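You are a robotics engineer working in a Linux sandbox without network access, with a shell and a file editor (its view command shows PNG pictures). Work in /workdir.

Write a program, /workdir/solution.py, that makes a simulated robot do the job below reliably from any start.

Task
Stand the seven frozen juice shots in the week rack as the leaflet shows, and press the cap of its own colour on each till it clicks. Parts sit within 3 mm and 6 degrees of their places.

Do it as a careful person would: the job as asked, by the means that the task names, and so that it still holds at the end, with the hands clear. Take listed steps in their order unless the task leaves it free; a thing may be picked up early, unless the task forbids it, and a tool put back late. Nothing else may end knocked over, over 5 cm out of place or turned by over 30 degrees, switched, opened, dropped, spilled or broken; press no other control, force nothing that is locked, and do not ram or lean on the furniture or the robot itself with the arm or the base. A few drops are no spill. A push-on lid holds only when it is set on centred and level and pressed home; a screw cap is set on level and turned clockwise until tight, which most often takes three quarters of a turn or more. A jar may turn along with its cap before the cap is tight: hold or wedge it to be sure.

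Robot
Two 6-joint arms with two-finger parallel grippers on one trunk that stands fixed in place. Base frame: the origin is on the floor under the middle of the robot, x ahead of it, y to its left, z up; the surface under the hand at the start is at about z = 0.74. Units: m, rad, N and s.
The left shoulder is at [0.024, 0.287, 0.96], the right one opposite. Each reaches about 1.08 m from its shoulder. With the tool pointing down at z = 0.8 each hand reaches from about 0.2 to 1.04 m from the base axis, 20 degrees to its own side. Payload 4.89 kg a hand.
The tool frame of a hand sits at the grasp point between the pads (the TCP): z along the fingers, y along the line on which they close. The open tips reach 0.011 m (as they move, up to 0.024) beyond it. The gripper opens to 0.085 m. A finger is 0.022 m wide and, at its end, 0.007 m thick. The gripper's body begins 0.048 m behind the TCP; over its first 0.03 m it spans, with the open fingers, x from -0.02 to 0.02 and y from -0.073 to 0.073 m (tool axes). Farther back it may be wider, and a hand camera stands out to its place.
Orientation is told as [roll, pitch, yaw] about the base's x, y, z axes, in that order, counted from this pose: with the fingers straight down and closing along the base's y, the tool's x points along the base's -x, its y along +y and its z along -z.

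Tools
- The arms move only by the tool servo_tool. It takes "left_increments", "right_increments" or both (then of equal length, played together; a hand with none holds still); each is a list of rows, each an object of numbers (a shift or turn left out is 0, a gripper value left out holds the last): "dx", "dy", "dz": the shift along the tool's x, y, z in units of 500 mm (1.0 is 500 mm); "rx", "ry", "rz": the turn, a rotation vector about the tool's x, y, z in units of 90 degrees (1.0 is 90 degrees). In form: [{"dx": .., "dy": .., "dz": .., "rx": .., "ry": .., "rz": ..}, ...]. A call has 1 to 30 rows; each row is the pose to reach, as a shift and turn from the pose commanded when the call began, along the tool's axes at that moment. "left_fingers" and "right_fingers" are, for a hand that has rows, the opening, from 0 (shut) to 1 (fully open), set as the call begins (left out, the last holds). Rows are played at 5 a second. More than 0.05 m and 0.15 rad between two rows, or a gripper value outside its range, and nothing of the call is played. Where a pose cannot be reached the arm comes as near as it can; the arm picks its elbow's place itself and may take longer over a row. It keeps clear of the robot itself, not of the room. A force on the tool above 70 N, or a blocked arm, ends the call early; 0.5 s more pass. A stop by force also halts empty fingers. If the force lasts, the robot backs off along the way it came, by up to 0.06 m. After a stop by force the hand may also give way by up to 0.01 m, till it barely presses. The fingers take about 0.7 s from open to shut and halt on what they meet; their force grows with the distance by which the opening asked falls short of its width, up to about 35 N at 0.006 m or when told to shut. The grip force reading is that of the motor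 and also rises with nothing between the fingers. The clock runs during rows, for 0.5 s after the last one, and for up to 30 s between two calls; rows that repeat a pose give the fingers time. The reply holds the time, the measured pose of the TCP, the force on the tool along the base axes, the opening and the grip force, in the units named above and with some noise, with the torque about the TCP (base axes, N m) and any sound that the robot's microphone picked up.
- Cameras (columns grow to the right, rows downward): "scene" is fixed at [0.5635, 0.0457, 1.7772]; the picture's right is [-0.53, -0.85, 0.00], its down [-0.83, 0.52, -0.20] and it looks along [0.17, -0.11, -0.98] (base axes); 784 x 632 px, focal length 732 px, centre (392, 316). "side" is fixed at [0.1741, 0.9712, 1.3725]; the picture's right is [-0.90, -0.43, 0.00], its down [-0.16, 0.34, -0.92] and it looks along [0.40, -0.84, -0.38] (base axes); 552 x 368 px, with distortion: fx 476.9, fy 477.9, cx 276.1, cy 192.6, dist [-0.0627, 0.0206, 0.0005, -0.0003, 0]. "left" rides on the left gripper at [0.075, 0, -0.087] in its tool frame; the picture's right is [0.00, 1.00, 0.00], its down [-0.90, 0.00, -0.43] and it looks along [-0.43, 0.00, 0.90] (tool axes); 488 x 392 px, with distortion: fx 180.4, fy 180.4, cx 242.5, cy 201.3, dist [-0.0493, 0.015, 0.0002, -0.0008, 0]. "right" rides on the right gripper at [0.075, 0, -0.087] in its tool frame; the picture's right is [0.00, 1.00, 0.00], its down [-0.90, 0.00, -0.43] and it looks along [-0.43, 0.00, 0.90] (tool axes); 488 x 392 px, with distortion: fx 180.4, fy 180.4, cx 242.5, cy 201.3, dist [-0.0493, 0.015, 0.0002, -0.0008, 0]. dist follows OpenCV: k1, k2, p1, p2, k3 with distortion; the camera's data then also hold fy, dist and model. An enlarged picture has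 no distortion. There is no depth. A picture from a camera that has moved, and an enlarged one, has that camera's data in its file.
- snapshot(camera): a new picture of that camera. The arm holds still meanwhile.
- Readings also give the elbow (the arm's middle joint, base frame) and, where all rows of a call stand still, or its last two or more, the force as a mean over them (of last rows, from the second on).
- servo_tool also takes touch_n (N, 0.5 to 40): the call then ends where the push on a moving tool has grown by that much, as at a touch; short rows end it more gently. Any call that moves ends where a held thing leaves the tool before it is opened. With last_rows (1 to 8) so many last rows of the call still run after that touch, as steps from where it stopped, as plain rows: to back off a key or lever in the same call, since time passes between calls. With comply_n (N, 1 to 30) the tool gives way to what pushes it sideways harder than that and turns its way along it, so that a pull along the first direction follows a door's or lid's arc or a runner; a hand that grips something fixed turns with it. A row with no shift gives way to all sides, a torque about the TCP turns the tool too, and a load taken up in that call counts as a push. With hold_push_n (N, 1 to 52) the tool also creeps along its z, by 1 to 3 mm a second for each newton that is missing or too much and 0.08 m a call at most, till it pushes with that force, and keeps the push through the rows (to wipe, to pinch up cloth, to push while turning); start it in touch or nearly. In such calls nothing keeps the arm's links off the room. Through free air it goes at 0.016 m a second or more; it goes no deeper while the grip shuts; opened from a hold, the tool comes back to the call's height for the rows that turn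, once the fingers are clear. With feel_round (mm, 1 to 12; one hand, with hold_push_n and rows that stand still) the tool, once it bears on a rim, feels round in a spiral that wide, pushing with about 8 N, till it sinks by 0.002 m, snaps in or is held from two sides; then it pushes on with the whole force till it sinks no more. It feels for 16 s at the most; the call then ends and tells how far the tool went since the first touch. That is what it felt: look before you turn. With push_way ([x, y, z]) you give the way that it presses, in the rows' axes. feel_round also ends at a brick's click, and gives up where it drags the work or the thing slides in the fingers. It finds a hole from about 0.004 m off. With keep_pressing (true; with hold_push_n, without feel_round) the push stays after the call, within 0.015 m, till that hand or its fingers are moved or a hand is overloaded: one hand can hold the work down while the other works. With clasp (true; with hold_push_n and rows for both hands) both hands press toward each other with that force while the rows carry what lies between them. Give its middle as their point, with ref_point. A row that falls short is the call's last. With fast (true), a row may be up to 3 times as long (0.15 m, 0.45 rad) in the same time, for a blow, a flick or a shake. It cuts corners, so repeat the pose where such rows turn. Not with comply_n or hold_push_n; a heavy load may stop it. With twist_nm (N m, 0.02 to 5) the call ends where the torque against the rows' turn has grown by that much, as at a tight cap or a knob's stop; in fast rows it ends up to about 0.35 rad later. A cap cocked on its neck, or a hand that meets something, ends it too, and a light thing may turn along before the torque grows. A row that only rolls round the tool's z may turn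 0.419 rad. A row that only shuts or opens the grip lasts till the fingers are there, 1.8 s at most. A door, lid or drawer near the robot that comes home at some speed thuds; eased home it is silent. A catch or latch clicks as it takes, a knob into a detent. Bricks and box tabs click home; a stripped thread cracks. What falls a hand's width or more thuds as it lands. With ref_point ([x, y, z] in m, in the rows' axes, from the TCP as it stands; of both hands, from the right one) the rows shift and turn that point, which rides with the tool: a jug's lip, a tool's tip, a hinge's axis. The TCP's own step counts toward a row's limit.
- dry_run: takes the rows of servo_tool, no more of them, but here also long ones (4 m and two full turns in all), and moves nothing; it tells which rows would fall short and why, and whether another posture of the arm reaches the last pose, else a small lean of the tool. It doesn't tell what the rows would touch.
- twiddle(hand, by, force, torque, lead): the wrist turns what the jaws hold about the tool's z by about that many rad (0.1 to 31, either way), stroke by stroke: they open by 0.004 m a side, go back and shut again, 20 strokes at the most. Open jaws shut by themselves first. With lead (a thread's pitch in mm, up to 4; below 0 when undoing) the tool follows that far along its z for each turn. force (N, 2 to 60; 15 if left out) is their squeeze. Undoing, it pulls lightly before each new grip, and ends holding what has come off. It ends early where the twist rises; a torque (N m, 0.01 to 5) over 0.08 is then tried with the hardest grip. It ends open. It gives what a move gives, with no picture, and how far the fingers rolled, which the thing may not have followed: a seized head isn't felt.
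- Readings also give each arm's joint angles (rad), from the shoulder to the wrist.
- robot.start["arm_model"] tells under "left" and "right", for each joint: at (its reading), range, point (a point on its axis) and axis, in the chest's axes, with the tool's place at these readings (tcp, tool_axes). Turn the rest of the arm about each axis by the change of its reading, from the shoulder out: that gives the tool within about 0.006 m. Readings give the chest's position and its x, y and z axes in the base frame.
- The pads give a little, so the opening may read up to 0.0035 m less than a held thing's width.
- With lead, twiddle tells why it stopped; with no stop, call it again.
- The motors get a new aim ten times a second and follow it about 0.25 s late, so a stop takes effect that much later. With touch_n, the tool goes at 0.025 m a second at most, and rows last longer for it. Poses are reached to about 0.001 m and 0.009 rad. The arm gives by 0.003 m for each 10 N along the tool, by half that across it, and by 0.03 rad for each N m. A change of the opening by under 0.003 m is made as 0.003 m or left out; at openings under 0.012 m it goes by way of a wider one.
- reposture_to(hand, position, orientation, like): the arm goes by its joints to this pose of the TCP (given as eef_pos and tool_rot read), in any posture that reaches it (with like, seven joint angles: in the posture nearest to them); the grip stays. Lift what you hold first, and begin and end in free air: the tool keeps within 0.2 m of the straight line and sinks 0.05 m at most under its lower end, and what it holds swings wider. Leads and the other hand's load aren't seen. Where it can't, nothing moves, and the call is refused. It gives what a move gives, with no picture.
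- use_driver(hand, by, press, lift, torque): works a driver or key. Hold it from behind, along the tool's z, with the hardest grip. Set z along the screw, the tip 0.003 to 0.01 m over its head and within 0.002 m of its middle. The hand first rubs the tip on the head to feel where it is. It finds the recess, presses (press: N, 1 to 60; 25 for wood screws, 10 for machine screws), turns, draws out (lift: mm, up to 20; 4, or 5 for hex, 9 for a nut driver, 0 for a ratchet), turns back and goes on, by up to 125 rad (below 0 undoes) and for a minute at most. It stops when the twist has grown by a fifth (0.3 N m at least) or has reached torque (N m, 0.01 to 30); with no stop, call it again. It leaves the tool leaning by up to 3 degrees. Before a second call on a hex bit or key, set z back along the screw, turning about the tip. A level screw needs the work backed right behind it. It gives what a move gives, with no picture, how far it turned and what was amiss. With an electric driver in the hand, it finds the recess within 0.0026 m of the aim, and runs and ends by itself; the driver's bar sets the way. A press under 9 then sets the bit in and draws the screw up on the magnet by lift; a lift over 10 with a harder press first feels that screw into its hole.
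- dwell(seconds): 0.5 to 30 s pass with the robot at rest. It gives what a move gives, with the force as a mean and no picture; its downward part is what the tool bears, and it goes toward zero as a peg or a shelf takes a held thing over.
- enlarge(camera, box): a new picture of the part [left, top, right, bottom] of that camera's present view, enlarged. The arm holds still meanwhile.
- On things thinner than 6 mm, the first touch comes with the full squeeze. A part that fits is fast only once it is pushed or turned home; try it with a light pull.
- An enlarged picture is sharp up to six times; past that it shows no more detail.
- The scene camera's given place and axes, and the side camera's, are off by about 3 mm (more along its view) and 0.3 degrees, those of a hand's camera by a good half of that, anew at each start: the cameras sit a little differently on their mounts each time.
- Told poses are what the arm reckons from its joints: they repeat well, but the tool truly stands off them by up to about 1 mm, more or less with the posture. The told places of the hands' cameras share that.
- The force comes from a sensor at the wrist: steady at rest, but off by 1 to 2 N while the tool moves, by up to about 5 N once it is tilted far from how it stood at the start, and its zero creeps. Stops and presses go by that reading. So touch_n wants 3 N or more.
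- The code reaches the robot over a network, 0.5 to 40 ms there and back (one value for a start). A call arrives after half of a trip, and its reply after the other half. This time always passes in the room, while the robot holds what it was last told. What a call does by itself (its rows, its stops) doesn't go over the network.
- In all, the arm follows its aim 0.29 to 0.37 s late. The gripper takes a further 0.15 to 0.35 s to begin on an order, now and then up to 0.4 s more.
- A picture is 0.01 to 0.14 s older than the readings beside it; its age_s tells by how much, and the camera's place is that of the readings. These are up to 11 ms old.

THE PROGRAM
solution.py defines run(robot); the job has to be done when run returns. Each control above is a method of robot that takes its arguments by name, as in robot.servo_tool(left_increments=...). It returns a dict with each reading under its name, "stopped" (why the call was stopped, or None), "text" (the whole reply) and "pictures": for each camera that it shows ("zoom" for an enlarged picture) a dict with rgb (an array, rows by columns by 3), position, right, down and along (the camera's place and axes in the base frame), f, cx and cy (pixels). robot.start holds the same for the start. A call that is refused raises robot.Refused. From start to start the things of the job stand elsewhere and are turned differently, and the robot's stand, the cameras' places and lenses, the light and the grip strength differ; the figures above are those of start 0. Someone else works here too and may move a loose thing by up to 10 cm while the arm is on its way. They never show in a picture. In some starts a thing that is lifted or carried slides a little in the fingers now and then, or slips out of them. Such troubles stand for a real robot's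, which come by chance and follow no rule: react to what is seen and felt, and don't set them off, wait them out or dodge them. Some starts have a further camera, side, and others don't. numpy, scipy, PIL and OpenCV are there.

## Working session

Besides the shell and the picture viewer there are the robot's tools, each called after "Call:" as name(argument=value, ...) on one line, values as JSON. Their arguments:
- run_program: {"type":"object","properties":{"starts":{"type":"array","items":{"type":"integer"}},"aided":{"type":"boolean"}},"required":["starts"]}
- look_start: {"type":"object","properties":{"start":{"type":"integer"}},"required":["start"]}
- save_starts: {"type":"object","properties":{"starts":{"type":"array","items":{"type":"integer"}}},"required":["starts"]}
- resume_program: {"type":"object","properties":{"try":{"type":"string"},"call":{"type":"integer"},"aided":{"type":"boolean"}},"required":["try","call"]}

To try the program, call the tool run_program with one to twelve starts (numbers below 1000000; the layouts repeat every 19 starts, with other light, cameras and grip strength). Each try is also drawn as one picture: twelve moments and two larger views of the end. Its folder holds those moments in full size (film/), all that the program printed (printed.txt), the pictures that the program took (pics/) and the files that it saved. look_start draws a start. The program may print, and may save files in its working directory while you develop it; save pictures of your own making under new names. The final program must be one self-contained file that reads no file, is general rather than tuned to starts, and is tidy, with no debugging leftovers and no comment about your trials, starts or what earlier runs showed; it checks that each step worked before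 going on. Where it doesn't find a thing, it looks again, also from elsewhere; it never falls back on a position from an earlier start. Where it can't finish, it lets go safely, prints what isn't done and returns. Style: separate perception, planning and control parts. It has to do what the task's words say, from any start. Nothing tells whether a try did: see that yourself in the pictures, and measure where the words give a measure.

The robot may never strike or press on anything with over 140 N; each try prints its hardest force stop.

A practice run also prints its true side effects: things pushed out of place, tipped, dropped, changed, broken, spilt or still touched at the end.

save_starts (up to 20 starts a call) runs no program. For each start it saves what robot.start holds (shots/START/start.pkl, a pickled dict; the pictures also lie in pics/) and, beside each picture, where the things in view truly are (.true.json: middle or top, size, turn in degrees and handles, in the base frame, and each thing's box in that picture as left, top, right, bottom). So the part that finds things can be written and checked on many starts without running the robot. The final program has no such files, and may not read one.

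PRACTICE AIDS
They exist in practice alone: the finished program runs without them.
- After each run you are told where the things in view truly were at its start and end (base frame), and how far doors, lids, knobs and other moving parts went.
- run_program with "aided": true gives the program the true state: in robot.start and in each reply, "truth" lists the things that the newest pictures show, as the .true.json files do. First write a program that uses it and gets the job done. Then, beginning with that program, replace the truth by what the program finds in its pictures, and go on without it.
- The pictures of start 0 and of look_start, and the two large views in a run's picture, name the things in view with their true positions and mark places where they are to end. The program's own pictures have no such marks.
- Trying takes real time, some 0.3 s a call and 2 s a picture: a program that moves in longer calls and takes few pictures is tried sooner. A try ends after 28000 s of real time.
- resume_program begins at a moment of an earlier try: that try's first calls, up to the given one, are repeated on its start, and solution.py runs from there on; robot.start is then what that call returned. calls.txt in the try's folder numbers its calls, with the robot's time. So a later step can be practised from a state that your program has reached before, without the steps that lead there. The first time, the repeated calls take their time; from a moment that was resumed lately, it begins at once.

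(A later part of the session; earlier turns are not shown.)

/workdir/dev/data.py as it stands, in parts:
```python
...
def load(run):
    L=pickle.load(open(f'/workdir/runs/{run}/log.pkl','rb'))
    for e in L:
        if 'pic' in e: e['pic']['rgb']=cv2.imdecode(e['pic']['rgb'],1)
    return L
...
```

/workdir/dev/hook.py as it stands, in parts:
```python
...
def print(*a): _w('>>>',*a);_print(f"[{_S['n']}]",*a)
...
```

```bash
cd /workdir && cat dev/p5_job.py dev/hook.py dev/sub.py dev/rep.py
```

```text
# ======================================================================================
# The job
# ======================================================================================

ROUNDS, TRIES = 3, 4        # a part that resists waits for the others of its step
LABEL_SURE, LABEL_SLACK, LABEL_UNSEEN = np.radians([3.2, 4.5, 15])
RIM_HEIGHT = {BOTTLE: RACK_TOP - HOLE_FLOOR, CAP: HEIGHT[BOTTLE] - CAP_SEAT}    # above the seat


class Setback(Exception):
    """A step did not work out."""


def name(key):
    return f"{key[1]} {key[0]}"


class Job:
    def __init__(self, robot):
        self.robot = robot
        self.hands = {side: Hand(robot, side) for side in ("left", "right")}
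        self.reaches = {side: hand.reach for side, hand in self.hands.items()}
        self.cameras = {side: HandCamera(robot, hand) for side, hand in self.hands.items()}
        self.scene_correction = np.zeros(3)
        self.bench = None
        self.busy = None        # the hand that is away from its rest; only one is at a time

    # ---- The steps of the leaflet ----------------------------------------------------

    def do(self):
        self.prepare()
        for _ in range(2):
            for row, kind in itertools.product(ROWS, (BOTTLE, CAP)):
                self.do_step([(kind, self.bench.colours[hole]) for hole in row])
            if self.review():
                break

    def do_step(self, keys):
        for key in keys * ROUNDS:
            for _ in range(TRIES if key[0] == BOTTLE or (BOTTLE, key[1]) in self.bench.placed else 0):
                if key in self.bench.placed:
                    break
                try:
                    self.bench.survey(self.overview())
                    self.advance(key)
                except (Setback, self.robot.Refused) as setback:
                    print(f"{name(key)}: {setback}")
                self.rest()

    def advance(self, key):
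        """Find a part, and bring it to its seat or a step nearer to it."""
        bench = self.bench
        part, seat = self.locate(key), bench.seat(key).base
        if part.kind == CAP and part.upright and distance(part.base, seat) < 0.008:
            return self.press_with_finger_tips(part)
        room = Room(bench, key)
        if not part.upright:
            hop = plan_swing(room, self.reaches, part, free_spot(room, part.base))
        elif part.label and part.label.doubt > LABEL_UNSEEN:
            hop = plan_hop(room, self.reaches, part, free_spot(room, part.base),
                           np.pi - part.label.way, slack=0.5)
        else:
            turn = part.label and bench.front - part.label.way
            hop = plan_next_hop(room, self.reaches, part, seat, turn)
        if hop is None:
            raise Setback("there is no room to take it")
        self.carry_out(hop, part, to_seat=hop.goal.base is seat)

    def review(self):
        """Check that the capped bottles all still stand in the rack. Tells whether they do."""
        bench, view = self.bench, self.overview()
        bench.survey(view)
        doubtful = [key for key in bench.placed if not bench.shows_seated(view, key)]
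        for key in doubtful:
            try:
                seat = bench.seat(key)
                if not bench.confirm(self.look_at(seat.middle, 0.05, key), seat, 0.006):
                    bench.placed -= {key, (CAP, key[1])}
            except Setback as setback:
                print(f"{name(key)}: {setback}")
        self.rest()
        return all(key in bench.placed for key in doubtful)

    def report(self):
        keys = itertools.product((BOTTLE, CAP), TONES)
        undone = [name(key) for key in keys if not (self.bench and key in self.bench.placed)]
        print(f"Not in place: {', '.join(undone)}." if undone
              else "All seven shots stand in the rack with their caps on.")

    # ---- Looking ---------------------------------------------------------------------

    def overview(self):
        picture = self.robot.snapshot(camera="scene")["pictures"]["scene"]
        arms = [hull for hand in self.hands.values() for hull in hand.reach.hulls(hand.pose)]
        return View(picture, self.scene_correction, arms)

    def wide_views(self):
        """Views of the whole working area: from above, then from each raised hand."""
        yield self.overview()
        yield self.overview()
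        for side, hand in self.hands.items():
            raised = hand.reach.park.shifted(0.12 * UP)
            hand.move([raised, Pose(raised.tcp * (1.7, 0.2, 1), 0.0, 0.4)], FULL_OPENING)
            view = self.cameras[side].look(hand.tcp, 1.0)
            hand.move([raised, hand.reach.park])
            yield view

    def prepare(self):
        """Rest the hands, read the leaflet, and find the rack as the hands' cameras see it."""
        for side, hand in self.hands.items():
            hand.move([hand.reach.park.at_height(hand.tcp[2]), hand.reach.park], FULL_OPENING)
            if not self.cameras[side].calibrate():
                self.cameras[side].calibrate()
        for view in self.wide_views():
            leaflet, leaflet_support = find_leaflet(view)
            colours, (rack, rack_support) = read_leaflet(view, leaflet), find_rack(view, leaflet)
            if colours and min(leaflet_support, rack_support) > LEAST_FRAME_SUPPORT:
                break
        else:
            raise Setback("the leaflet and the rack were not both found")
        self.bench = Bench(leaflet, rack, colours)
        self.bench.survey(view)
        view = self.look_at(rack.to_base((0, 0), RACK_TOP + 0.02), 0.12)
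        near, support = fit_rack(view, rack, view.cover(*map(part_hull, self.bench.parts)))
        self.rest()
        if support > LEAST_FRAME_SUPPORT:
            dx, dy, _ = self.scene_correction = np.array([near.x - rack.x, near.y - rack.y, 0.0])
            self.bench = Bench(Frame(leaflet.x + dx, leaflet.y + dy, leaflet.yaw), near, colours)

    def look_at(self, point, radius, key=None, worth=np.zeros_like):
        """Bring a hand's camera over a point and take a view of it."""
        room = Room(self.bench, key)
        plan = plan_look(room, self.reaches, point, worth, self.busy and self.busy.side)
        if plan is None:
            raise Setback("no hand can get a look at it")
        side, pose = plan
        self.go(self.hands[side], pose, LOOK_OPENING)
        return self.cameras[side].look(point, radius)

    def locate(self, key):
        """Find a part with a hand's camera: its place, how it lies, and a bottle's label."""
        bench = self.bench
        for place, span in bench.places_to_search(key):
            try:
                view = self.look_at(place + HEIGHT[key[0]] / 2 * UP, 0.035 + span, key)
            except Setback:
                continue
            part = bench.recognise(view, key, place, span)
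            if part:
                break
            bench.loose.pop(key, None)
        else:
            raise Setback("it was not found")
        bench.note(part)
        if part.kind == CAP and part.lying:
            return self.look_again(part, lambda sides: np.abs(heading(sides) @ part.axis))
        return self.study_label(part)

    def study_label(self, part):
        """Look at an upright bottle from other sides till it is sure where its label faces."""
        for _ in range(3):
            if part.label and part.upright and part.label.doubt > LABEL_SURE:
                part = self.look_again(part, part.label.worth)
        return part

    def look_again(self, part, worth):
        view = self.look_at(part.middle, 0.045, part.key, worth)
        part = self.bench.recognise(view, part.key, part.foot, 0.008)
        if part is None:
            raise Setback("it is no longer where it was")
        self.bench.note(part)
        return part

    def confirm(self, hand, part, span):
        """The part as the hand's camera shows it now, close to where it is thought to be."""
        view = self.cameras[hand.side].look(part.middle, 0.05)
        seen = self.bench.confirm(view, part, span)
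        if seen is None:
            raise Setback("it is not where it should be")
        return seen

    # ---- Moving ----------------------------------------------------------------------

    def go(self, hand, pose, opening=None, held=None):
        """Travel to a pose clear of everything, with the fingers so open or holding a part."""
        if self.busy is not hand:
            self.rest()
        self.busy, pose = hand, hand.reach.unwound(pose)
        balls = hand_balls(opening or hand.opening)
        if held:
            balls = np.vstack([balls, part_balls(held)])
        route = plan_route(Room(self.bench), hand.reach, hand.pose, pose, balls)
        if route is None:
            raise Setback("there is no clear way to it")
        if not hand.move(route, opening, 0.7 if held else 1.0):
            raise Setback(f"the arm was stopped ({hand.stopped})")
        if distance(hand.tcp, pose.tcp) > 0.006:
            raise Setback("the arm fell short")

    def rest(self):
        """Take the busy hand, empty, up from where it works and back to its rest."""
        hand, self.busy = self.busy, None
        if hand is None:
            return
        if hand.holding:
            hand.set_fingers(hand.opening + 0.009)
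        hand.move([hover(hand.pose, hand.opening)], pace=0.6)
        park = hand.reach.park
        route = plan_route(Room(self.bench), hand.reach, hand.pose, park, hand_balls(hand.opening))
        inward = -0.12 * heading(hand.reach.bearing(hand.tcp)) + 0.03 * UP
        hand.move(route or [hand.pose.shifted(inward), park])

    # ---- Picking and placing ---------------------------------------------------------

    def carry_out(self, hop, part, to_seat):
        """Take a part and place it. One that cannot be placed goes back to where it was."""
        hand, bench = self.hands[hop.side], self.bench
        part = self.take(hand, part, hop.pick)
        taken_at, held = hand.pose, part.to_tool(hand.tcp, hand.axes)
        del bench.loose[part.key]
        try:
            self.carry(hand, held, hop.place.shifted(lift_of(hop.goal) * UP), lift_of(part))
            if part.label:
                part.label.turn(hop.turn)
            if to_seat:
                self.seat(hand, held)
            else:
                self.set_down(hand, held, hop.place)
                bench.note(replace(hop.goal, label=hop.goal.upright and part.label or None))
        except Setback:
            if hand.holding:
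                self.put_back(hand, held, taken_at, lift_of(part))
            elif hand.shut:
                bench.last_seen[part.key] = held.to_base(hand.tcp, hand.axes).middle
                raise Setback("it slipped out of the fingers") from None
            raise

    def take(self, hand, part, pose):
        """Close the fingers on a part, looking on the way. Gives the part as last seen."""
        opening = PICK_OPENING[part.kind]
        self.go(hand, hover(pose, opening), opening)
        seen = self.confirm(hand, part, 0.012)
        if distance(seen.middle, part.middle) > 0.005:
            raise Setback("it was moved")
        grasp = part.to_tool(pose.tcp, pose.axes).middle
        hand.centre(grasp, seen.middle)
        if not hand.lower(-hand.miss(grasp, seen.middle)[2]):
            raise Setback("the fingers met something on their way down")
        seen = self.confirm(hand, seen, 0.005)
        if np.linalg.norm(hand.miss(grasp, seen.middle)[:2]) > 0.0015:
            hand.centre(grasp, seen.middle)
        hand.set_fingers(0.0)
        if abs(hand.opening - 2 * RADIUS[part.kind]) > 0.003:
            hand.set_fingers(opening)
            raise Setback("the fingers did not close on it")
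        closing = hand.axes[:, 1]
        return replace(seen, base=seen.base + closing * ((hand.tcp - seen.middle) @ closing))

    def carry(self, hand, held, pose, lift):
        if not hand.shift(lift * UP, pace=0.6):
            raise Setback("it could not be lifted")
        self.go(hand, pose, held=held)
        if not hand.holding:
            raise Setback("the hand is empty")

    def set_down(self, hand, held, pose):
        """Lower the held part to the table, with the hand at about that pose, and let go."""
        hand.lower(hand.tcp[2] - pose.tcp[2] + 0.005)
        if not hand.holding or hand.tcp[2] > pose.tcp[2] + 0.008:
            raise Setback("something is in the way of setting it down")
        hand.set_fingers(PICK_OPENING[held.kind])

    def put_back(self, hand, held, taken_at, lift):
        """Set the held part down where it was taken, or else on a free spot."""
        part, raised = held.to_base(taken_at.tcp, taken_at.axes), taken_at.tcp[2] + lift
        for spot in (part.foot, free_spot(Room(self.bench), part.foot)):
            pose = taken_at.shifted(spot - part.foot)
            try:
                self.carry(hand, held, pose.at_height(raised), max(raised - hand.tcp[2], 0.0))
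                self.set_down(hand, held, pose)
                return self.bench.note(replace(part, base=part.base + spot - part.foot, label=None))
            except Setback as setback:
                print(f"{name(held.key)}: {setback}")
                if not hand.holding:
                    return
        hand.lower(hand.tcp[2] - TABLE)

    def seat(self, hand, held):
        """From above its seat: put the held part in, press a cap home, let go and check."""
        above, clicks = hand.pose, hand.clicks
        for _ in range(3):
            held, target = self.line_up(hand, held)
            if self.insert(hand, held, target):
                break
            if not (hand.holding and hand.move([hand.pose.at_height(above.tcp[2])], pace=0.5)):
                raise Setback("it was lost at its seat")
        else:
            raise Setback("it does not go in")
        for depth in (0.011, 0.004, 0.004) if held.kind == CAP else ():
            if hand.clicks > clicks or not hand.shift(-depth * UP, pace=0.06):
                break
        hand.relax()
        hand.set_fingers(RELEASE_OPENING[held.kind])
        hand.move([hover(hand.pose, hand.opening)], pace=0.6)
        self.bench.note(part := replace(held, base=target, axis=UP))
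        self.accept(self.study_label(self.confirm(hand, part, 0.005)), hand.clicks > clicks)

    def line_up(self, hand, held):
        """Look at the held part and its seat. Gives both, with a label turned to the front."""
        bench = self.bench
        between = (held.to_base(hand.tcp, hand.axes).middle + bench.seat(held.key).middle) / 2
        view = self.cameras[hand.side].look(between, 0.085)
        part, support = fit_held(view, held.to_base(view.tcp, view.tool))
        if support < LEAST_SUPPORT[held.kind]:
            raise Setback("it does not sit right in the fingers")
        target = bench.find_seat(view, part)
        if target is None:
            raise Setback("its seat is not where it was")
        if part.label:
            part.label.observe(view, part, view.cover())
            turn = np.clip(wrap(bench.front - part.label.way), -0.1, 0.1)
            if abs(turn) > 0.025:
                hand.move([replace(hand.pose, yaw=hand.pose.yaw + turn)])
                part.label.turn(turn)
        return part.to_tool(view.tcp, view.tool), target

    def insert(self, hand, held, target):
        """Lower the held part till it rests at the target. Tells whether it does."""
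        def height():
            return -hand.miss(held.base, target)[2]

        over = hand.pose.shifted(hand.miss(held.base, target) * (1, 1, 0))
        hand.move([over, over.shifted((RIM_HEIGHT[held.kind] + 0.01 - height()) * UP)], pace=0.5)
        hand.centre(held.base, target)
        for touch in (5.0, 8.0):
            if hand.holding and height() > 0.0045:
                hand.lower(height() + 0.005, touch)
        if hand.holding and abs(height() - RIM_HEIGHT[held.kind]) < 0.005:
            hand.push_down(8.0, feel_round=4)
        return hand.holding and height() <= 0.0045

    def press_with_finger_tips(self, cap):
        """Press home a cap that rests on its bottle."""
        plan = plan_press(Room(self.bench, cap.key, (BOTTLE, cap.colour)), self.reaches, cap)
        if plan is None:
            raise Setback("there is no room to press it")
        hand, pose = self.hands[plan[0]], plan[1]
        clicks = hand.clicks
        self.go(hand, hover(pose, 0.0), 0.0)
        if hand.lower(hand.tcp[2] - pose.tcp[2] + 0.005, touch=5.0):
            raise Setback("the finger tips did not meet it")
        hand.push_down(30.0)
        hand.shift(0.015 * UP)
        hand.lower(0.015, touch=4.0)
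        home = hand.clicks > clicks or hand.tcp[2] < pose.tcp[2] + 0.0008
        hand.move([hover(pose, 0.0)], LOOK_OPENING, pace=0.6)
        self.accept(self.confirm(hand, cap, 0.005), clicked=home)

    def accept(self, part, clicked):
        """Count a part that was seen in its seat as placed, unless something is amiss."""
        if part.kind == CAP and not clicked:
            raise Setback("it did not click")
        if part.label and abs(wrap(part.label.way - self.bench.front)) > LABEL_SLACK:
            raise Setback("its label does not face the front")
        del self.bench.loose[part.key]
        self.bench.placed.add(part.key)


def run(robot):
    job = Job(robot)
    try:
        job.do()
    except (Setback, robot.Refused) as setback:
        print(f"Stopped: {setback}")
    job.rest()
    job.report()


# ---- DEV HOOK (not part of the final program) ----
import pickle as _pk, time as _tm, traceback as _tb
_N={'yellow':'ginger','green':'kale','purple':'beet','orange':'carrot','white':'coconut','red':'berry','pink':'melon'}
_tn=lambda k:f'{_N[k[1]]} shot bottle' if k[0]==BOTTLE else f'{k[1]} bottle cap'
_S=dict(n=0,T={},log=[],f=None,cur=None)
_D=math.degrees
def _w(*a): _S['f'].write(f"[{_S['n']}] "+' '.join(map(str,a))+'\n');_S['f'].flush()
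def _mm(v): return '('+' '.join(f'{1000*x:.1f}' for x in v)+')'
class _Spy:
    def __init__(s,r): s._r=r;s.start=r.start;s.Refused=r.Refused;_S['T'].update({t['name']:t for t in r.start.get('truth',[])})
    def __getattr__(s,m):
        def call(**k):
            r=getattr(s._r,m)(**k);_S['n']+=1
            for t in r.get('truth',[]):
                o=_S['T'].get(t['name'])
                if o and (np.linalg.norm(np.subtract(t['centre'],o['centre']))>0.003 or abs(t['tilt']-o['tilt'])>8) and t['name']!=_S['cur']: _w('   ~~MOVED',t['name'],o['centre'],'->',t['centre'],'tilt',t['tilt'],'yaw',o['yaw'],t['yaw'])
                _S['T'][t['name']]=t
            if m!='servo_tool': _S['last']=dict(n=_S['n'],truth=dict(_S['T']));_S['log'].append(_S['last'])
            else:
                x=[l for l in r['text'].splitlines() if 'heard' in l or 'since the first' in l or 'short' in l]
                side='left' if 'left_increments' in k else 'right'
                if x or (r['stopped'] and 'changed by as much' not in r['stopped']): _w('   !',(r['stopped'] or '')[:90],x,'F',r[side+'_wrist_force'],r[side+'_eef_pos'])
            return r
        return call
def _err(p):
    t=p and p.colour and _S['T'].get(_tn(p.key))
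    if not t: return _mm(p.middle) if p else ''
    o='err'+_mm(p.middle-t['centre'])+(f" TILT{t['tilt']}" if t['tilt']>3 else '')
    if p.label: o+=f" lab {_D(wrap(p.label.way-math.radians(t['yaw']-90))):.0f}"
    return o
def _wrap(owner,n,after=None,before=None):
    g=globals();f=getattr(owner,n) if owner else g[n]
    def h(*a,**k):
        if before: before(*a,**k)
        r=f(*a,**k)
        if after: after(r,*a,**k)
        return r
    setattr(owner,n,h) if owner else g.__setitem__(n,h)
_sup=[]
for _n in('fit_standing','fit_lying','fit_held','fit_hole','fit_rack'): _wrap(None,_n,lambda r,*a,_n=_n,**k:_sup.append(f'{_n[4:]} {r[1]:.2f}'))
def _fl(): x=' '.join(_sup[-4:]);_sup.clear();return x
def _lab(p): return f' doubt {_D(p.label.doubt):.0f}' if p and p.label else ''
def _tag(tag,view,**k): _S['last'].update(tag=tag,origin=view.origin,**{a:getattr(view,a) for a in('tcp','tool') if hasattr(view,a)},blockers=[np.float32(b) for b in view.blockers] if tag=='survey' else None,**k)
_pp=lambda p:p and (p.kind,p.colour,p.base.copy(),p.axis.copy())
_wrap(HandCamera,'look',lambda r,s,*a:_S['last'].update(opening=s.hand.opening,side=s.hand.side))
_wrap(Bench,'recognise',lambda r,s,v,k,p,sp:(_tag('recognise',v,key=k,place=p,span=sp,res=_pp(r)),_w('  recognise',name(k),sp,_fl(),'NONE' if r is None else ('' if r.upright else f'AXIS {np.round(r.axis,2)} ')+_err(r)+_lab(r))),lambda *a:_sup.clear())
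_wrap(Bench,'confirm',lambda r,s,v,p,sp:(_tag('confirm',v,part=_pp(p),span=sp,res=_pp(r)),_w('  confirm',sp,_fl(),'NONE' if r is None else 'd'+_mm(r.base-p.base)+' '+_err(r)+_lab(r))),lambda *a:_sup.clear())
def _seat(r,s,v,h):
    _tag('held',v,part=_pp(h),res=r);T=_S['T'];o=''
    if r is not None and 'week rack' in T and _tn(h.key) in T:
        t=T['week rack'];g=Frame(*t['centre'][:2],math.radians(t['yaw'])).to_base(HOLES[s.colours.index(h.colour)],0.) if h.kind==BOTTLE else np.array(T[_tn((BOTTLE,h.colour))]['centre'])
        o='seat err'+_mm((r-g)[:2])+' REL'+_mm(((r-g)-(h.middle-T[_tn(h.key)]['centre']))[:2])
    _w('  held',_fl(),_err(h),'NO SEAT' if r is None else o)
_wrap(Bench,'find_seat',_seat)
def _sv(r,s,v):
    _tag('survey',v,placed=set(s.placed),loose={k:_pp(p) for k,p in s.loose.items()},rack=(s.rack.x,s.rack.y,s.rack.yaw));_sup.clear();T=_S['T'];o=[]
    for k in s.keys:
        if k in s.placed: continue
        if k not in s.loose: o.append('MISSING '+name(k))
        elif _tn(k) in T and np.linalg.norm(s.loose[k].middle-T[_tn(k)]['centre'])>0.007: o.append('OFF '+name(k)+_err(s.loose[k]))
    if 'week rack' in T and np.hypot(s.rack.x-T['week rack']['centre'][0],s.rack.y-T['week rack']['centre'][1])>0.004: o.append(f"RACK OFF {s.rack} {T['week rack']}")
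    if o: _w('  survey',*o)
_wrap(Bench,'survey',_sv)
def _hop(s,h,p,to_seat):
    _w(f' hop {h.side} tilt {_D(h.pick.tilt):.0f}>{_D(h.place.tilt):.0f} yaw {_D(h.pick.yaw):.0f}>{_D(wrap(h.place.yaw)):.0f} cost {h.cost:.1f} seat {to_seat}')
_wrap(Job,'carry_out',lambda *a,**k:_S.update(cur=None),_hop)
_wrap(Job,'take',lambda r,s,h,p,*a:_S.update(cur=_tn(p.key)))
_wrap(Job,'advance',None,lambda s,k:(_S.update(cur=None),_w(name(k),f"t={_tm.time()-_S['t0']:.0f}")))
_wrap(Job,'insert',lambda r,s,h,held,t:_w('  insert',r,'miss',_mm(h.miss(held.base,t))))
_wrap(Hand,'lower',lambda r,s,by,touch=4.0:(touch>5 or r==(touch==5)) and _w('   lower',f'{by:.4f}',touch,'free' if r else 'touch',s.tcp))
_wrap(HandCamera,'calibrate',lambda r,s:_w('calib',r,_mm(s.correction)))
_wrap(Job,'prepare',lambda r,s:_w('scene',_mm(s.scene_correction),s.bench.colours))
_wrap(None,'orient_cap',lambda r,v,c,h:_sup.append('bore %.2f'%v.support(np.stack([polygon((c.flipped() if (v.origin-c.middle)@c.axis<0 else c).ring(CAP_BORE+o,HEIGHT[CAP],24),1.0) for o in(-0.0005,0,0.0005)]),0.0003/v.pixel_size(c.middle),h).max()))
_print=print
def print(*a): _w('>>>',*a);_print(f"[{_S['n']}]",*a)
_run=run
def run(robot):
    _S['f']=open('trace.txt','w');_S['t0']=_tm.time()
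    try: _run(_Spy(robot))
    except Exception: print(_tb.format_exc()[-1500:])
    finally:
        _pk.dump(_S['log'],open('log.pkl','wb'));T=_S['T']
        if 'week rack' in T:
            t=T['week rack'];R=Frame(*t['centre'][:2],math.radians(t['yaw']));o=[]
            for i,c in enumerate(_N):
                b,p=T.get(_tn((BOTTLE,c))),T.get(_tn((CAP,c)))
                if b and p: o.append(f"{1000*np.linalg.norm(R.to_local(np.array(b['centre']))-HOLES[i]):.1f}/{_D(wrap(math.radians(b['yaw'])-R.yaw)):.0f}/{1000*(p['centre'][2]-b['centre'][2]):.0f}")
            print('final',*o)
def sub(f,a,b):
    f={'C':'dev/p1_const.py','S':'dev/p2_see.py','P':'dev/p3_plan.py','H':'dev/p4_ctrl.py','J':'dev/p5_job.py','K':'dev/hook.py'}.get(f,f)
    s=open(f).read();assert s.count(a)==1,(f,a,s.count(a));open(f,'w').write(s.replace(a,b))
"""replay helpers for hook logs"""
import sys;sys.path.insert(0,'dev')
from data import *
exec(open('final.py').read())
D=math.degrees
def entries(run):
    L=pickle.load(open(f'runs/{run}/log.pkl','rb'));F=sorted(f for f in glob.glob(f'runs/{run}/pics/*.png') if not f.split('/')[-1].startswith('000'))
    assert len(L)==len(F),(len(L),len(F))
    for e,f in zip(L,F): e['file']=f;e['run']=run
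    return L
def view(e):
    j=json.load(open(e['file'][:-3]+'json'));p={k:(np.array(v) if isinstance(v,list) else v) for k,v in j.items()};p['rgb']=cv2.imread(e['file'])[...,::-1]
    c=e.get('origin',p['position'])-p['position']
    v=CloseUp(p,c@e['tool'],e['tcp'],e['tool'],e['opening']) if 'tool' in e else View(p,c,e.get('blockers') or ())
    v.pic=p;return v
def tpart(e,k):
    t=e['truth'].get(tname(*k));return t and Part(*k,np.array(t['centre'])-HEIGHT[k[0]]/2*UP)
def tlabel(e,k): return math.radians(e['truth'][tname(*k)]['yaw']-90)
```

```bash
cd /workdir && head -60 runs/011_start5/trace.txt | cut -c1-260; echo ......; head -70 runs/011_start5/calls.txt | cut -c1-200
```

```text
[2] calib True (-3.3 0.3 5.7)
[4] calib True (-0.4 -0.4 1.9)
[5]   survey RACK OFF Frame(x=np.float64(0.7870625), y=np.float64(-0.0270625), yaw=np.float64(-1.5634676535897931)) {'name': 'week rack', 'centre': [0.781, -0.029, 0.755], 'size': [0.25, 0.128, 0.03], 'yaw': -89.0, 'tilt': 0, 'foot_top_z': [0.74, 0.77]}
[9] scene (-5.6 -1.5 0.0) ['yellow', 'green', 'purple', 'orange', 'white', 'red', 'pink']
[10] yellow bottle t=79
[12]   recognise yellow bottle 0.02 standing 0.70 lying 0.32 err(0.6 -0.2 0.0) lab -7 doubt 83
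[16]   recognise yellow bottle 0.008 standing 0.64 lying 0.33 err(0.6 -1.1 0.0) lab -0 doubt 5
[18]   recognise yellow bottle 0.008 standing 0.68 lying 0.38 err(0.2 -1.5 0.0) lab 0 doubt 2
[18]  hop left tilt 0>0 yaw 35>-108 cost 0.4 seat True
[22]   confirm 0.012 standing 0.69 d(-0.9 1.9 0.0) err(-0.7 0.4 0.0) lab 0 doubt 2
[27]   confirm 0.005 standing 0.66 d(-0.6 -0.2 0.0) err(-1.3 0.2 0.0) lab 0 doubt 2
[30]    ~~MOVED pink bottle cap [0.663, -0.09, 0.748] -> [0.678, -0.092, 0.748] tilt 0 yaw -127.0 -118.0
[30]    ! stopped in row 11 (left hand): the held thing left the tool; the commanded pose is now the [] F [-0.6, -0.3, 0.2] [0.6455, -0.0257, 0.9131]
[30] >>> yellow bottle: it slipped out of the fingers
[33]   survey MISSING yellow bottle
[33] yellow bottle t=152
[34]    !  ['right hand out of reach, approached as far as the arm can: row 15 (row 15: the arm would meet the other arm; short by 0.005 m and 0.0 rad)'] F [0.3, -1.4, 0.2] [0.2207, 0.2129, 0.884]
[35]    !  ['right hand out of reach, approached as far as the arm can: row 1 (row 1: the arm would meet the other arm; short by 0.004 m and 0.035 rad)'] F [0.2, -1.2, -0.2] [0.2211, 0.2141, 0.8841]
[36]    !  ['right hand out of reach, approached as far as the arm can: row 1 (row 1: the arm would meet the other arm; short by 0.015 m and 0.0 rad)'] F [0.1, -0.9, -0.1] [0.2211, 0.2141, 0.8841]
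[37]    !  ['right hand out of reach, approached as far as the arm can: row 1 (row 1: the arm would meet the other arm; short by 0.015 m and 0.052 rad)'] F [0.2, -1.0, 0.0] [0.2211, 0.214, 0.8841]
[41]    !  ['right hand out of reach, approached as far as the arm can: row 2 (row 2: the arm would meet the other arm; short by 0.004 m and 0.0 rad)'] F [0.5, -0.9, 0.0] [0.2068, 0.1931, 0.8846]
[44]    !  ['right hand out of reach, approached as far as the arm can: row 6 (row 6: the arm would meet the other arm; short by 0.028 m and 0.017 rad)'] F [0.3, -0.9, 0.3] [0.1617, 0.1514, 0.8838]
[47] >>> yellow bottle: it was not found
[49]    !  ["right hand out of reach, approached as far as the arm can: row 10 (row 10: the arm would meet the robot's body; short by 0.033 m and 0.035 rad)"] F [0.7, -1.4, 0.0] [0.0288, -0.0517, 0.9336]
[50]   survey MISSING yellow bottle
[50] yellow bottle t=220
[51]    !  ['right hand out of reach, approached as far as the arm can: row 6 (row 6: the arm would meet the other arm; short by 0.022 m and 0.0 rad)'] F [0.4, -0.9, -0.3] [0.1139, 0.1464, 0.9099]
[52]    !  ['right hand out of reach, approached as far as the arm can: row 2 (row 2: the arm would meet the other arm; short by 0.01 m and 0.105 rad)'] F [0.5, -0.8, -0.3] [0.1158, 0.147, 0.9099]
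[53]    !  ["right hand out of reach, approached as far as the arm can: row 6 (row 6: the arm would meet the robot's body; short by 0.042 m and 0.0 rad)"] F [0.5, -0.8, 0.0] [0.0118, -0.0083, 0.9139]
[57]    !  ["right hand out of reach, approached as far as the arm can: row 3 (row 3: the arm would meet the robot's body; short by 0.023 m and 0.0 rad)"] F [0.5, -1.0, 0.3] [-0.0177, -0.0226, 0.9134]
[59]    ! stopped in row 6 (right hand): the arm was blocked (forearm on something outside); the com [] F [0.5, -1.0, -0.2] [0.0621, -0.1112, 0.9125]
[59] >>> yellow bottle: it was not found
[61]    ! stopped in row 3 (right hand): the arm was blocked (forearm on something outside); the com [] F [0.9, -0.7, 0.3] [0.0612, -0.1126, 0.913]
[62]   survey MISSING yellow bottle
[62] yellow bottle t=268
[62] >>> yellow bottle: it was not found
[64]    ! stopped in row 3 (right hand): the arm was blocked (forearm on something outside); the com [] F [0.5, 0.0, -0.5] [0.0615, -0.1244, 0.9142]
[65]   survey MISSING yellow bottle
[65] green bottle t=332
[65] >>> green bottle: it was not found
[67]    ! stopped in row 2 (right hand): the arm was blocked (forearm on something outside); the com [] F [0.9, -0.7, -0.2] [0.0607, -0.1158, 0.9121]
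[68]   survey MISSING yellow bottle
[68] green bottle t=376
[68] >>> green bottle: it was not found
[70]    ! stopped in row 3 (right hand): the arm was blocked (forearm on something outside); the com [] F [0.4, -1.2, 0.0] [0.0607, -0.1141, 0.9123]
[71]   survey MISSING yellow bottle
[71] green bottle t=419
[71] >>> green bottle: it was not found
[73]    ! stopped in row 3 (right hand): the arm was blocked (forearm on something outside); the com [] F [0.5, -1.4, -0.2] [0.06, -0.1158, 0.9125]
[74]   survey MISSING yellow bottle
[74] green bottle t=478
[74] >>> green bottle: it was not found
[76]    ! stopped in row 3 (right hand): the arm was blocked (forearm on something outside); the com [] F [0.4, -1.2, -0.4] [0.0594, -0.1136, 0.9134]
[77]   survey MISSING yellow bottle
[77] purple bottle t=523
[79]   recognise purple bottle 0.02 standing 0.77 lying 0.41 err(0.4 -0.2 0.0) lab 38 doubt 84
[81] >>> purple bottle: there is no clear way to it
[83]    ! stopped in row 3 (right hand): the arm was blocked (forearm on something outside); the com [] F [0.5, -1.1, 0.2] [0.0583, -0.1128, 0.9142]
[84]   survey MISSING yellow bottle
[84] purple bottle t=557
......
1 3.1 s servo_tool
2 3.1 s enlarge
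3 5.3 s servo_tool
4 5.3 s enlarge
5 5.4 s snapshot
6 19.6 s servo_tool
7 19.6 s enlarge
8 20.8 s servo_tool
9 24.8 s servo_tool
10 24.8 s snapshot
11 33.2 s servo_tool
12 33.2 s enlarge
13 34.6 s servo_tool
14 38.0 s servo_tool
15 42.6 s servo_tool
16 42.6 s enlarge
17 45.4 s servo_tool
18 45.4 s enlarge
19 47.2 s servo_tool
20 50.6 s servo_tool
21 54.0 s servo_tool
22 54.0 s enlarge
23 55.2 s servo_tool
24 56.2 s servo_tool
25 57.2 s servo_tool
26 62.0 s servo_tool
27 62.0 s enlarge
28 64.0 s servo_tool
29 66.0 s servo_tool
30 68.7 s servo_tool
31 69.5 s servo_tool
32 72.9 s servo_tool
33 72.9 s snapshot
34 86.2 s servo_tool
35 87.1 s servo_tool
36 88.1 s servo_tool
37 89.0 s servo_tool
38 90.7 s servo_tool
39 92.4 s servo_tool
40 94.5 s servo_tool
41 95.5 s servo_tool
42 97.8 s servo_tool
43 99.7 s servo_tool
44 101.6 s servo_tool
45 103.9 s servo_tool
46 106.6 s servo_tool
47 108.9 s servo_tool
48 109.7 s servo_tool
49 112.3 s servo_tool
50 112.3 s snapshot
51 122.6 s servo_tool
52 123.7 s servo_tool
53 125.7 s servo_tool
54 127.4 s servo_tool
55 129.2 s servo_tool
56 130.8 s servo_tool
57 132.1 s servo_tool
58 134.0 s servo_tool
59 136.5 s servo_tool
60 139.1 s servo_tool
61 141.2 s servo_tool
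62 141.2 s snapshot
63 156.5 s servo_tool
64 157.7 s servo_tool
65 157.7 s snapshot
66 171.0 s servo_tool
67 172.8 s servo_tool
68 172.8 s snapshot
69 185.9 s servo_tool
70 187.8 s servo_tool
```

```bash
cd /workdir && grep -n -B6 -A8 "fell short" runs/011_start9/trace.txt | cut -c1-220 | head -120; cat dev/data.py
```

```text
61-[148]   insert True miss (0.1 -0.1 -1.7)
62-[149]    !  ['heard: snap'] F [-1.7, -1.2, 15.8] [0.8564, 0.073, 0.8445]
63-[153]   confirm 0.005 standing 0.67 d(-0.4 -0.4 0.0) err(0.5 -0.8 0.0)
64-[156] green cap t=546
65-[158]   recognise green cap 0.02 standing 0.76 lying 0.48 bore 0.20 err(0.4 -0.2 0.0)
66-[158]  hop left tilt 10>10 yaw -30>-30 cost 1.1 seat True
67:[161] >>> green cap: the arm fell short
68-[164]   survey OFF white bottleerr(-5.0 -5.5 0.0)
69-[164] green cap t=574
70-[166]   recognise green cap 0.02 standing 0.77 lying 0.48 bore 0.21 err(0.4 -0.2 0.0)
71-[166]  hop left tilt 10>10 yaw -30>-30 cost 1.1 seat True
72:[169] >>> green cap: the arm fell short
73-[172]   survey OFF white bottleerr(-5.0 -5.5 0.0)
74-[172] green cap t=599
75-[174]   recognise green cap 0.02 standing 0.76 lying 0.47 bore 0.22 err(0.8 -0.2 0.0)
76-[174]  hop left tilt 10>10 yaw -30>-30 cost 1.1 seat True
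77:[177] >>> green cap: the arm fell short
78-[180]   survey OFF white bottleerr(-5.0 -5.5 0.0)
79-[180] green cap t=622
80-[182]   recognise green cap 0.02 standing 0.76 lying 0.47 bore 0.19 err(0.4 -0.4 0.0)
81-[182]  hop left tilt 10>10 yaw -30>-30 cost 1.1 seat True
82-[186]   confirm 0.012 standing 0.77 d(0.2 1.1 0.0) err(0.6 0.7 0.0)
83-[190]   confirm 0.005 standing 0.75 d(-0.2 0.0 0.0) err(0.4 0.7 0.0)
84:[197] >>> green cap: the arm fell short
85-[200]   survey OFF white bottleerr(-5.0 -5.5 0.0)
86-[200] purple cap t=676
87-[202]   recognise purple cap 0.02 standing 0.76 lying 0.46 bore 0.17 err(0.7 -0.9 0.0)
88-[202]  hop right tilt 0>0 yaw 40>40 cost 0.7 seat True
89-[204]   confirm 0.012 standing 0.71 d(-0.2 0.2 0.0) err(0.5 -0.7 0.0)
90-[205]    ~~MOVED purple bottle cap [0.668, 0.15, 0.748] -> [0.648, 0.198, 0.748] tilt 0 yaw -12.0 -16.0
91-[206]   confirm 0.005 standing 0.21 NONE
92-[206] >>> purple cap: it is not where it should be
import pickle,json,glob,cv2,numpy as np,math
NAMES={'yellow':'ginger','green':'kale','purple':'beet','orange':'carrot','white':'coconut','red':'berry','pink':'melon'}
def tname(kind,c): return f'{NAMES[c]} shot bottle' if kind=='bottle' else f'{c} bottle cap'
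KEY={tname(k,c):(k,c) for k in ('bottle','cap') for c in NAMES}
def shot(i):
    s=pickle.load(open(f'/workdir/shots/{i}/start.pkl','rb'))
    T={t['name']:t for f in glob.glob(f'/workdir/shots/{i}/pics/*.true.json') for t in json.load(open(f))['things']}
    S={t['name']:t for t in json.load(open(f'/workdir/shots/{i}/pics/000_scene.true.json'))['things']}
    return s,T,S
def load(run):
    L=pickle.load(open(f'/workdir/runs/{run}/log.pkl','rb'))
    for e in L:
        if 'pic' in e: e['pic']['rgb']=cv2.imdecode(e['pic']['rgb'],1)
    return L
def mont(ims,out,cols=3,w=488,ar=392/488):
    ims=[cv2.imread(f) if isinstance(f,str) else f for f in ims];h=int(w*ar)
    ims=[cv2.resize(i,(w,h),interpolation=cv2.INTER_AREA) for i in ims]
    while len(ims)%cols: ims.append(ims[0]*0)
    cv2.imwrite(out,np.vstack([np.hstack(ims[i:i+cols]) for i in range(0,len(ims),cols)]))
def draw(im,view,strokes,col=(0,255,255),k=1):
    for a,b in (view.project(strokes).reshape(-1,2,2)+0.5)*k-0.5:
        if np.isfinite(a).all() and np.isfinite(b).all() and abs(a).max()<1e4: cv2.line(im,tuple(np.round(a*8).astype(int).tolist()),tuple(np.round(b*8).astype(int).tolist()),col,1,cv2.LINE_AA,3)
def bgr(pic,k=1,gain=1):
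    return cv2.resize(np.clip(pic['rgb'][...,::-1]*float(gain),0,255).astype(np.uint8),None,fx=k,fy=k,interpolation=cv2.INTER_CUBIC)
def txt(im,s,p=(3,14),col=(0,255,255)): cv2.putText(im,s,(int(p[0]),int(p[1])),0,0.45,col,1,cv2.LINE_AA)
COL=dict(yellow=(0,200,230),green=(0,160,0),purple=(140,0,120),orange=(0,120,255),white=(220,200,0),red=(0,0,230),pink=(200,130,255),k=(0,0,0))
def scatter(P,title,size=500):
    im=np.full((size,size,3),255,np.uint8);xy=np.array([p[:2] for p in P],float);lo,hi=xy.min(0),xy.max(0)+1e-9
    f=lambda p:(int(35+(p[0]-lo[0])/(hi[0]-lo[0])*(size-50)),int(size-25-(p[1]-lo[1])/(hi[1]-lo[1])*(size-50)))
    for a in(0,1):
        st=10**np.floor(np.log10((hi[a]-lo[a])/3));st*=[1,2,5,10][int(np.searchsorted([8,16,40],(hi[a]-lo[a])/st))]
        for t in np.arange(np.ceil(lo[a]/st),hi[a]/st)*st:
            q=f((t,lo[1]) if a==0 else(lo[0],t));cv2.line(im,q,(q[0],0) if a==0 else(size,q[1]),(230,230,230));cv2.putText(im,f'{t:.2g}',(q[0]-10,size-8) if a==0 else(0,q[1]+4),0,0.35,(0,0,0))
    for p in P:
        if p[3]=='.': cv2.circle(im,f(p),2,COL[p[2]],-1)
        else: cv2.drawMarker(im,f(p),COL[p[2]],{'+':0,'x':1}[p[3]],6)
    cv2.putText(im,title,(40,14),0,0.45,(0,0,0));return im
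```

```bash
cd /workdir && ls runs/011_start9 runs/011_start9/film | head -50; sed -n 155,200p runs/011_start9/calls.txt; python3 - <<'E'
import pickle
s=pickle.load(open('shots/9/start.pkl','rb'))
print(s.keys()); print(s['text'][:1500]); print(s['arm_model']['left'])
E
```

```text
runs/011_start9:
calls.txt
film
film.png
log.pkl
pics
printed.txt
solution.py
trace.txt

runs/011_start9/film:
00_0s.png
01_48s.png
02_98s.png
03_199s.png
04_310s.png
05_418s.png
06_523s.png
07_618s.png
08_709s.png
09_881s.png
10_987s.png
11_1131s.png
155 355.3 s servo_tool
156 355.4 s snapshot
157 365.6 s servo_tool
158 365.6 s enlarge
159 367.1 s servo_tool
160 370.6 s servo_tool
161 373.4 s servo_tool
162 374.4 s servo_tool
163 377.3 s servo_tool
164 377.3 s snapshot
165 386.6 s servo_tool
166 386.7 s enlarge
167 387.9 s servo_tool
168 391.4 s servo_tool
169 394.2 s servo_tool
170 395.2 s servo_tool
171 398.1 s servo_tool
172 398.1 s snapshot
173 406.9 s servo_tool
174 406.9 s enlarge
175 408.3 s servo_tool
176 411.7 s servo_tool
177 414.6 s servo_tool
178 415.6 s servo_tool
179 418.4 s servo_tool
180 418.5 s snapshot
181 428.6 s servo_tool
182 428.7 s enlarge
183 430.0 s servo_tool
184 433.4 s servo_tool
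185 436.3 s servo_tool
186 436.3 s enlarge
187 437.4 s servo_tool
188 438.5 s servo_tool
189 444.9 s servo_tool
190 444.9 s enlarge
191 447.1 s servo_tool
192 449.1 s servo_tool
193 452.0 s servo_tool
194 453.0 s servo_tool
195 455.9 s servo_tool
196 462.5 s servo_tool
197 464.5 s servo_tool
198 466.6 s servo_tool
199 469.5 s servo_tool
200 469.5 s snapshot
dict_keys(['stopped', 'text', 'clock', 'left_eef_pos', 'left_tool_rot', 'left_wrist_force', 'left_torque', 'left_grip_width', 'left_grasp_force', 'left_joint angles', 'left_elbow', 'right_eef_pos', 'right_tool_rot', 'right_wrist_force', 'right_torque', 'right_grip_width', 'right_grasp_force', 'right_joint angles', 'right_elbow', 'chest position', 'chest axes', 'pictures', 'arm_model'])
clock: 0.0
left_eef_pos: [0.5589, 0.2823, 1.0935]
left_tool_rot: [0.0, 0.0, -0.002]
left_wrist_force: [0.0, 0.0, 0.0]
left_torque: [0.0, 0.0, 0.0]
left_grip_width: 0.0853
left_grasp_force: 0.1
left_joint angles: [0.009, 0.026, 0.0, 1.67, 1.696, 1.571, 0.005]
left_elbow: [0.0711, 0.413, 1.385]
right_eef_pos: [0.5069, -0.2391, 1.067]
right_tool_rot: [0.0, 0.0, 0.0]
right_wrist_force: [0.0, 0.0, 0.0]
right_torque: [0.0, 0.0, 0.0]
right_grip_width: 0.0853
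right_grasp_force: 0.1
right_joint angles: [0.103, -0.051, 0.0, 1.817, 1.766, 1.571, 0.103]
right_elbow: [0.0381, -0.4151, 1.3841]
chest position: [0.0002, 0.0, 0.9599]
chest axes: [[1.0, 0.0, 0.0], [0.0, 1.0, 0.0], [0.0, 0.0, 1.0]]
{'at': [0.00803, 0.02618, 0.0, 1.6708, 1.69716, 1.57132, 0.00593], 'range': [[-2.96706, 2.96706], [-1.65806, 1.95477], [0.0, 0.0], [0.03491, 2.86234], [-1.15192, 4.76475], [-2.96706, 2.96706], [-3.05433, 3.05433]], 'point': [[0.06, 0.42, 0.0], [0.0589, 0.282, 0.0], [0.0589, 0.282, 0.0], [0.0711, 0.4129, 0.4249], [0.4599, 0.4098, 0.3755], [0.4589, 0.2828, 0.3755], [0.5589, 0.282, 0.2755]], 'axis': [[0.0, 0.0, -1.0], [0.0081, 1.0, 0.0], [0.0, 0.0, 0.0], [0.0081, 1.0, 0.0], [-0.0081, -1.0, 0.0], [1.0, -0.0081, 0.0001], [-0.0001, -0.0005, 1.0]], 'slides': [False, False, False, False, False, False, False], 'tcp': [0.5589, 0.2821, 0.1335], 'tool_axes': [[-1.0, 0.0021, -0.0001], [0.0021, 1.0, 0.0005], [0.0001, 0.0005, -1.0]]}
```

```bash
cd /workdir && grep -n -A14 "^\[.*\] \(green\) bottle" runs/011_start3/trace.txt | cut -c1-200 | head -40; echo; grep -n -A14 "^\[.*\] red bottle" runs/011_start15/trace.txt | cut -c1-200 | head -40; grep -h "final" runs/01[01]_start*/printed.txt; grep -h "calib" runs/01[01]_start*/trace.txt
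```

```text
13:[38] green bottle t=191
14-[40]   recognise green bottle 0.02 standing 0.70 lying 0.36 err(-0.1 1.2 0.0) lab 0 doubt 2
15-[40]  hop right tilt 10>10 yaw 30>52 cost 0.2 seat True
16-[44]   confirm 0.012 standing 0.70 d(-0.4 -0.4 0.0) err(-0.4 0.8 0.0) lab 0 doubt 1
17-[47]   confirm 0.005 standing 0.64 d(0.4 0.2 0.0) err(-0.1 1.0 0.0) lab 0 doubt 0
18-[51]   held held 0.66 rack 0.83 hole 0.84 err(-0.3 2.0 -0.5) lab 5 seat err(-0.4 1.4) REL(-0.2 -0.5)
19-[53]   insert True miss (-0.4 -0.5 0.2)
20-[57]   confirm 0.005 standing 0.67 d(0.2 0.9 0.0) err(0.1 1.1 0.0) lab 2 doubt 2
21-[60] purple bottle t=264
22-[62]   recognise purple bottle 0.02 standing 0.72 lying 0.36 err(-0.5 0.9 0.0) lab 16 doubt 84
23-[66]   recognise purple bottle 0.008 standing 0.70 lying 0.36 err(1.8 1.3 0.0) lab 0 doubt 1
24-[66]  hop right tilt 10>10 yaw -50>102 cost 0.7 seat True
25-[70]   confirm 0.012 standing 0.71 d(-2.6 0.2 0.0) err(-0.9 1.5 0.0) lab 0 doubt 1
26-[75]   confirm 0.005 standing 0.65 d(0.2 0.0 0.0) err(-0.7 1.5 0.0) lab 0 doubt 1
27-[80]   held held 0.62 rack 0.80 hole 0.78 err(-0.9 1.6 -0.3) lab 0 seat err(-0.1 1.4) REL(0.8 -0.2)

85:[228] red bottle t=699
86-[230]   recognise red bottle 0.02 standing 0.73 lying 0.35 err(-1.0 0.1 0.0) lab -0 doubt 2
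87-[230]  hop left tilt 0>0 yaw 45>-88 cost 1.1 seat True
88-[232]   confirm 0.012 standing 0.71 d(1.1 -1.1 0.0) err(0.1 -1.0 0.0) lab -1 doubt 1
89-[234]   confirm 0.005 standing 0.67 d(-0.2 0.4 0.0) err(-0.1 -0.6 0.0) lab -0 doubt 0
90-[238]   held held 0.65 rack 0.80 hole 0.85 err(0.5 1.8 0.1) lab 5 seat err(-0.3 1.3) REL(-0.8 -0.6)
91-[242]   insert True miss (-0.2 -0.1 -0.4)
92-[246]   confirm 0.005 standing 0.71 d(0.9 1.3 0.0) err(0.6 2.4 0.0) lab 4 doubt 2
93-[249] pink bottle t=772
94-[251]   recognise pink bottle 0.02 standing 0.60 lying 0.33 err(-0.3 0.3 0.0) lab -1 doubt 3
95-[251]  hop left tilt 0>0 yaw -115>33 cost 1.0 seat True
96-[255]   confirm 0.012 standing 0.56 d(0.8 1.9 0.0) err(0.4 2.1 0.0) lab -1 doubt 3
97-[259]   confirm 0.005 standing 0.59 d(0.0 -0.2 0.0) err(0.4 1.9 0.0) lab -1 doubt 3
98-[263]   held held 0.63 rack 0.82 hole 0.82 err(-0.2 -0.5 -0.0) lab 2 seat err(-0.1 -1.4) REL(0.1 -0.9)
99-[266]   insert True miss (-0.0 0.0 -0.6)
[332] final 0.4/0/36 0.7/0/36 1.1/-1/36 1.2/0/36 0.8/-3/36 1.0/-1/36 0.6/2/36
[363] final 1.4/-1/36 1.4/-1/36 1.0/0/36 1.0/0/36 1.0/0/36 1.0/-1/36 0.0/-5/36
[365] final 0.7/0/36 0.9/1/36 1.0/-2/36 1.1/0/36 0.7/0/36 1.1/0/36 1.7/1/36
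[345] final 1.0/0/36 1.6/-1/36 1.4/0/36 1.2/0/36 0.1/3/36 0.4/1/36 0.6/1/36
[373] final 1.7/2/36 0.6/1/36 1.0/1/36 0.5/0/36 0.7/2/36 0.2/1/36 1.2/1/36
[351] final 0.3/1/36 0.2/0/36 1.3/0/36 1.2/0/36 1.2/1/36 1.3/-1/36 1.4/0/36
[344] final 1.2/0/36 1.3/0/36 1.0/2/36 1.1/0/36 0.9/0/36 0.2/-6/36 2.0/-3/36
[347] final 0.9/-1/36 1.6/-1/36 1.5/1/36 1.2/-1/36 0.8/0/36 0.5/0/36 0.6/-1/36
[354] final 1.3/0/36 1.3/-6/36 0.5/-2/36 1.1/0/36 2.5/1/36 1.6/0/36 0.2/0/36
[595] final 248.9/111/-10 359.0/175/-33 184.0/113/-33 324.8/39/-33 206.6/-124/-33 323.0/-146/-33 313.2/162/-33
[391] final 0.6/0/36 1.4/0/36 1.5/-1/36 0.9/-1/36 0.5/0/36 1.8/-2/36 1.2/-1/36
[325] final 0.7/0/36 1.5/0/36 1.6/0/36 0.6/1/36 1.8/2/36 1.7/0/36 1.4/2/36
[383] final 0.8/-2/36 0.7/1/36 0.5/1/36 0.3/0/36 1.0/0/36 1.3/-1/36 0.8/2/36
[501] final 0.7/-2/36 0.8/0/-41 0.6/0/36 0.7/0/36 0.4/0/36 0.6/0/36 0.6/0/36
[2] calib True (-0.1 0.8 -2.9)
[4] calib True (1.4 -1.1 1.5)
[2] calib True (1.4 2.0 -0.1)
[4] calib True (1.1 -1.1 -0.1)
[2] calib True (0.5 -0.9 -1.9)
[4] calib True (2.1 -0.3 -1.3)
[2] calib True (1.2 -0.6 -0.9)
[4] calib True (2.0 -0.2 -3.0)
[2] calib True (0.4 -2.3 0.4)
[4] calib True (1.3 -1.2 -1.8)
[2] calib True (-0.6 -1.0 2.2)
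[4] calib True (0.5 -0.6 -1.1)
[2] calib True (0.4 -0.2 -1.9)
[4] calib True (-0.5 -0.1 3.1)
[2] calib True (1.0 -0.9 -1.4)
[4] calib True (-1.3 0.4 0.6)
[2] calib True (1.8 -0.2 1.8)
[4] calib True (-0.4 -1.8 -0.6)
[2] calib True (-3.3 0.3 5.7)
[4] calib True (-0.4 -0.4 1.9)
[2] calib True (-0.4 -1.0 -0.9)
[4] calib True (0.4 -1.6 -1.0)
[2] calib True (-1.1 1.8 3.9)
[4] calib True (1.4 0.3 -1.3)
[2] calib True (-1.4 -2.2 -0.2)
[4] calib True (0.6 0.9 -1.8)
[2] calib True (1.9 1.9 -1.8)
[4] calib True (1.3 0.3 3.3)
```

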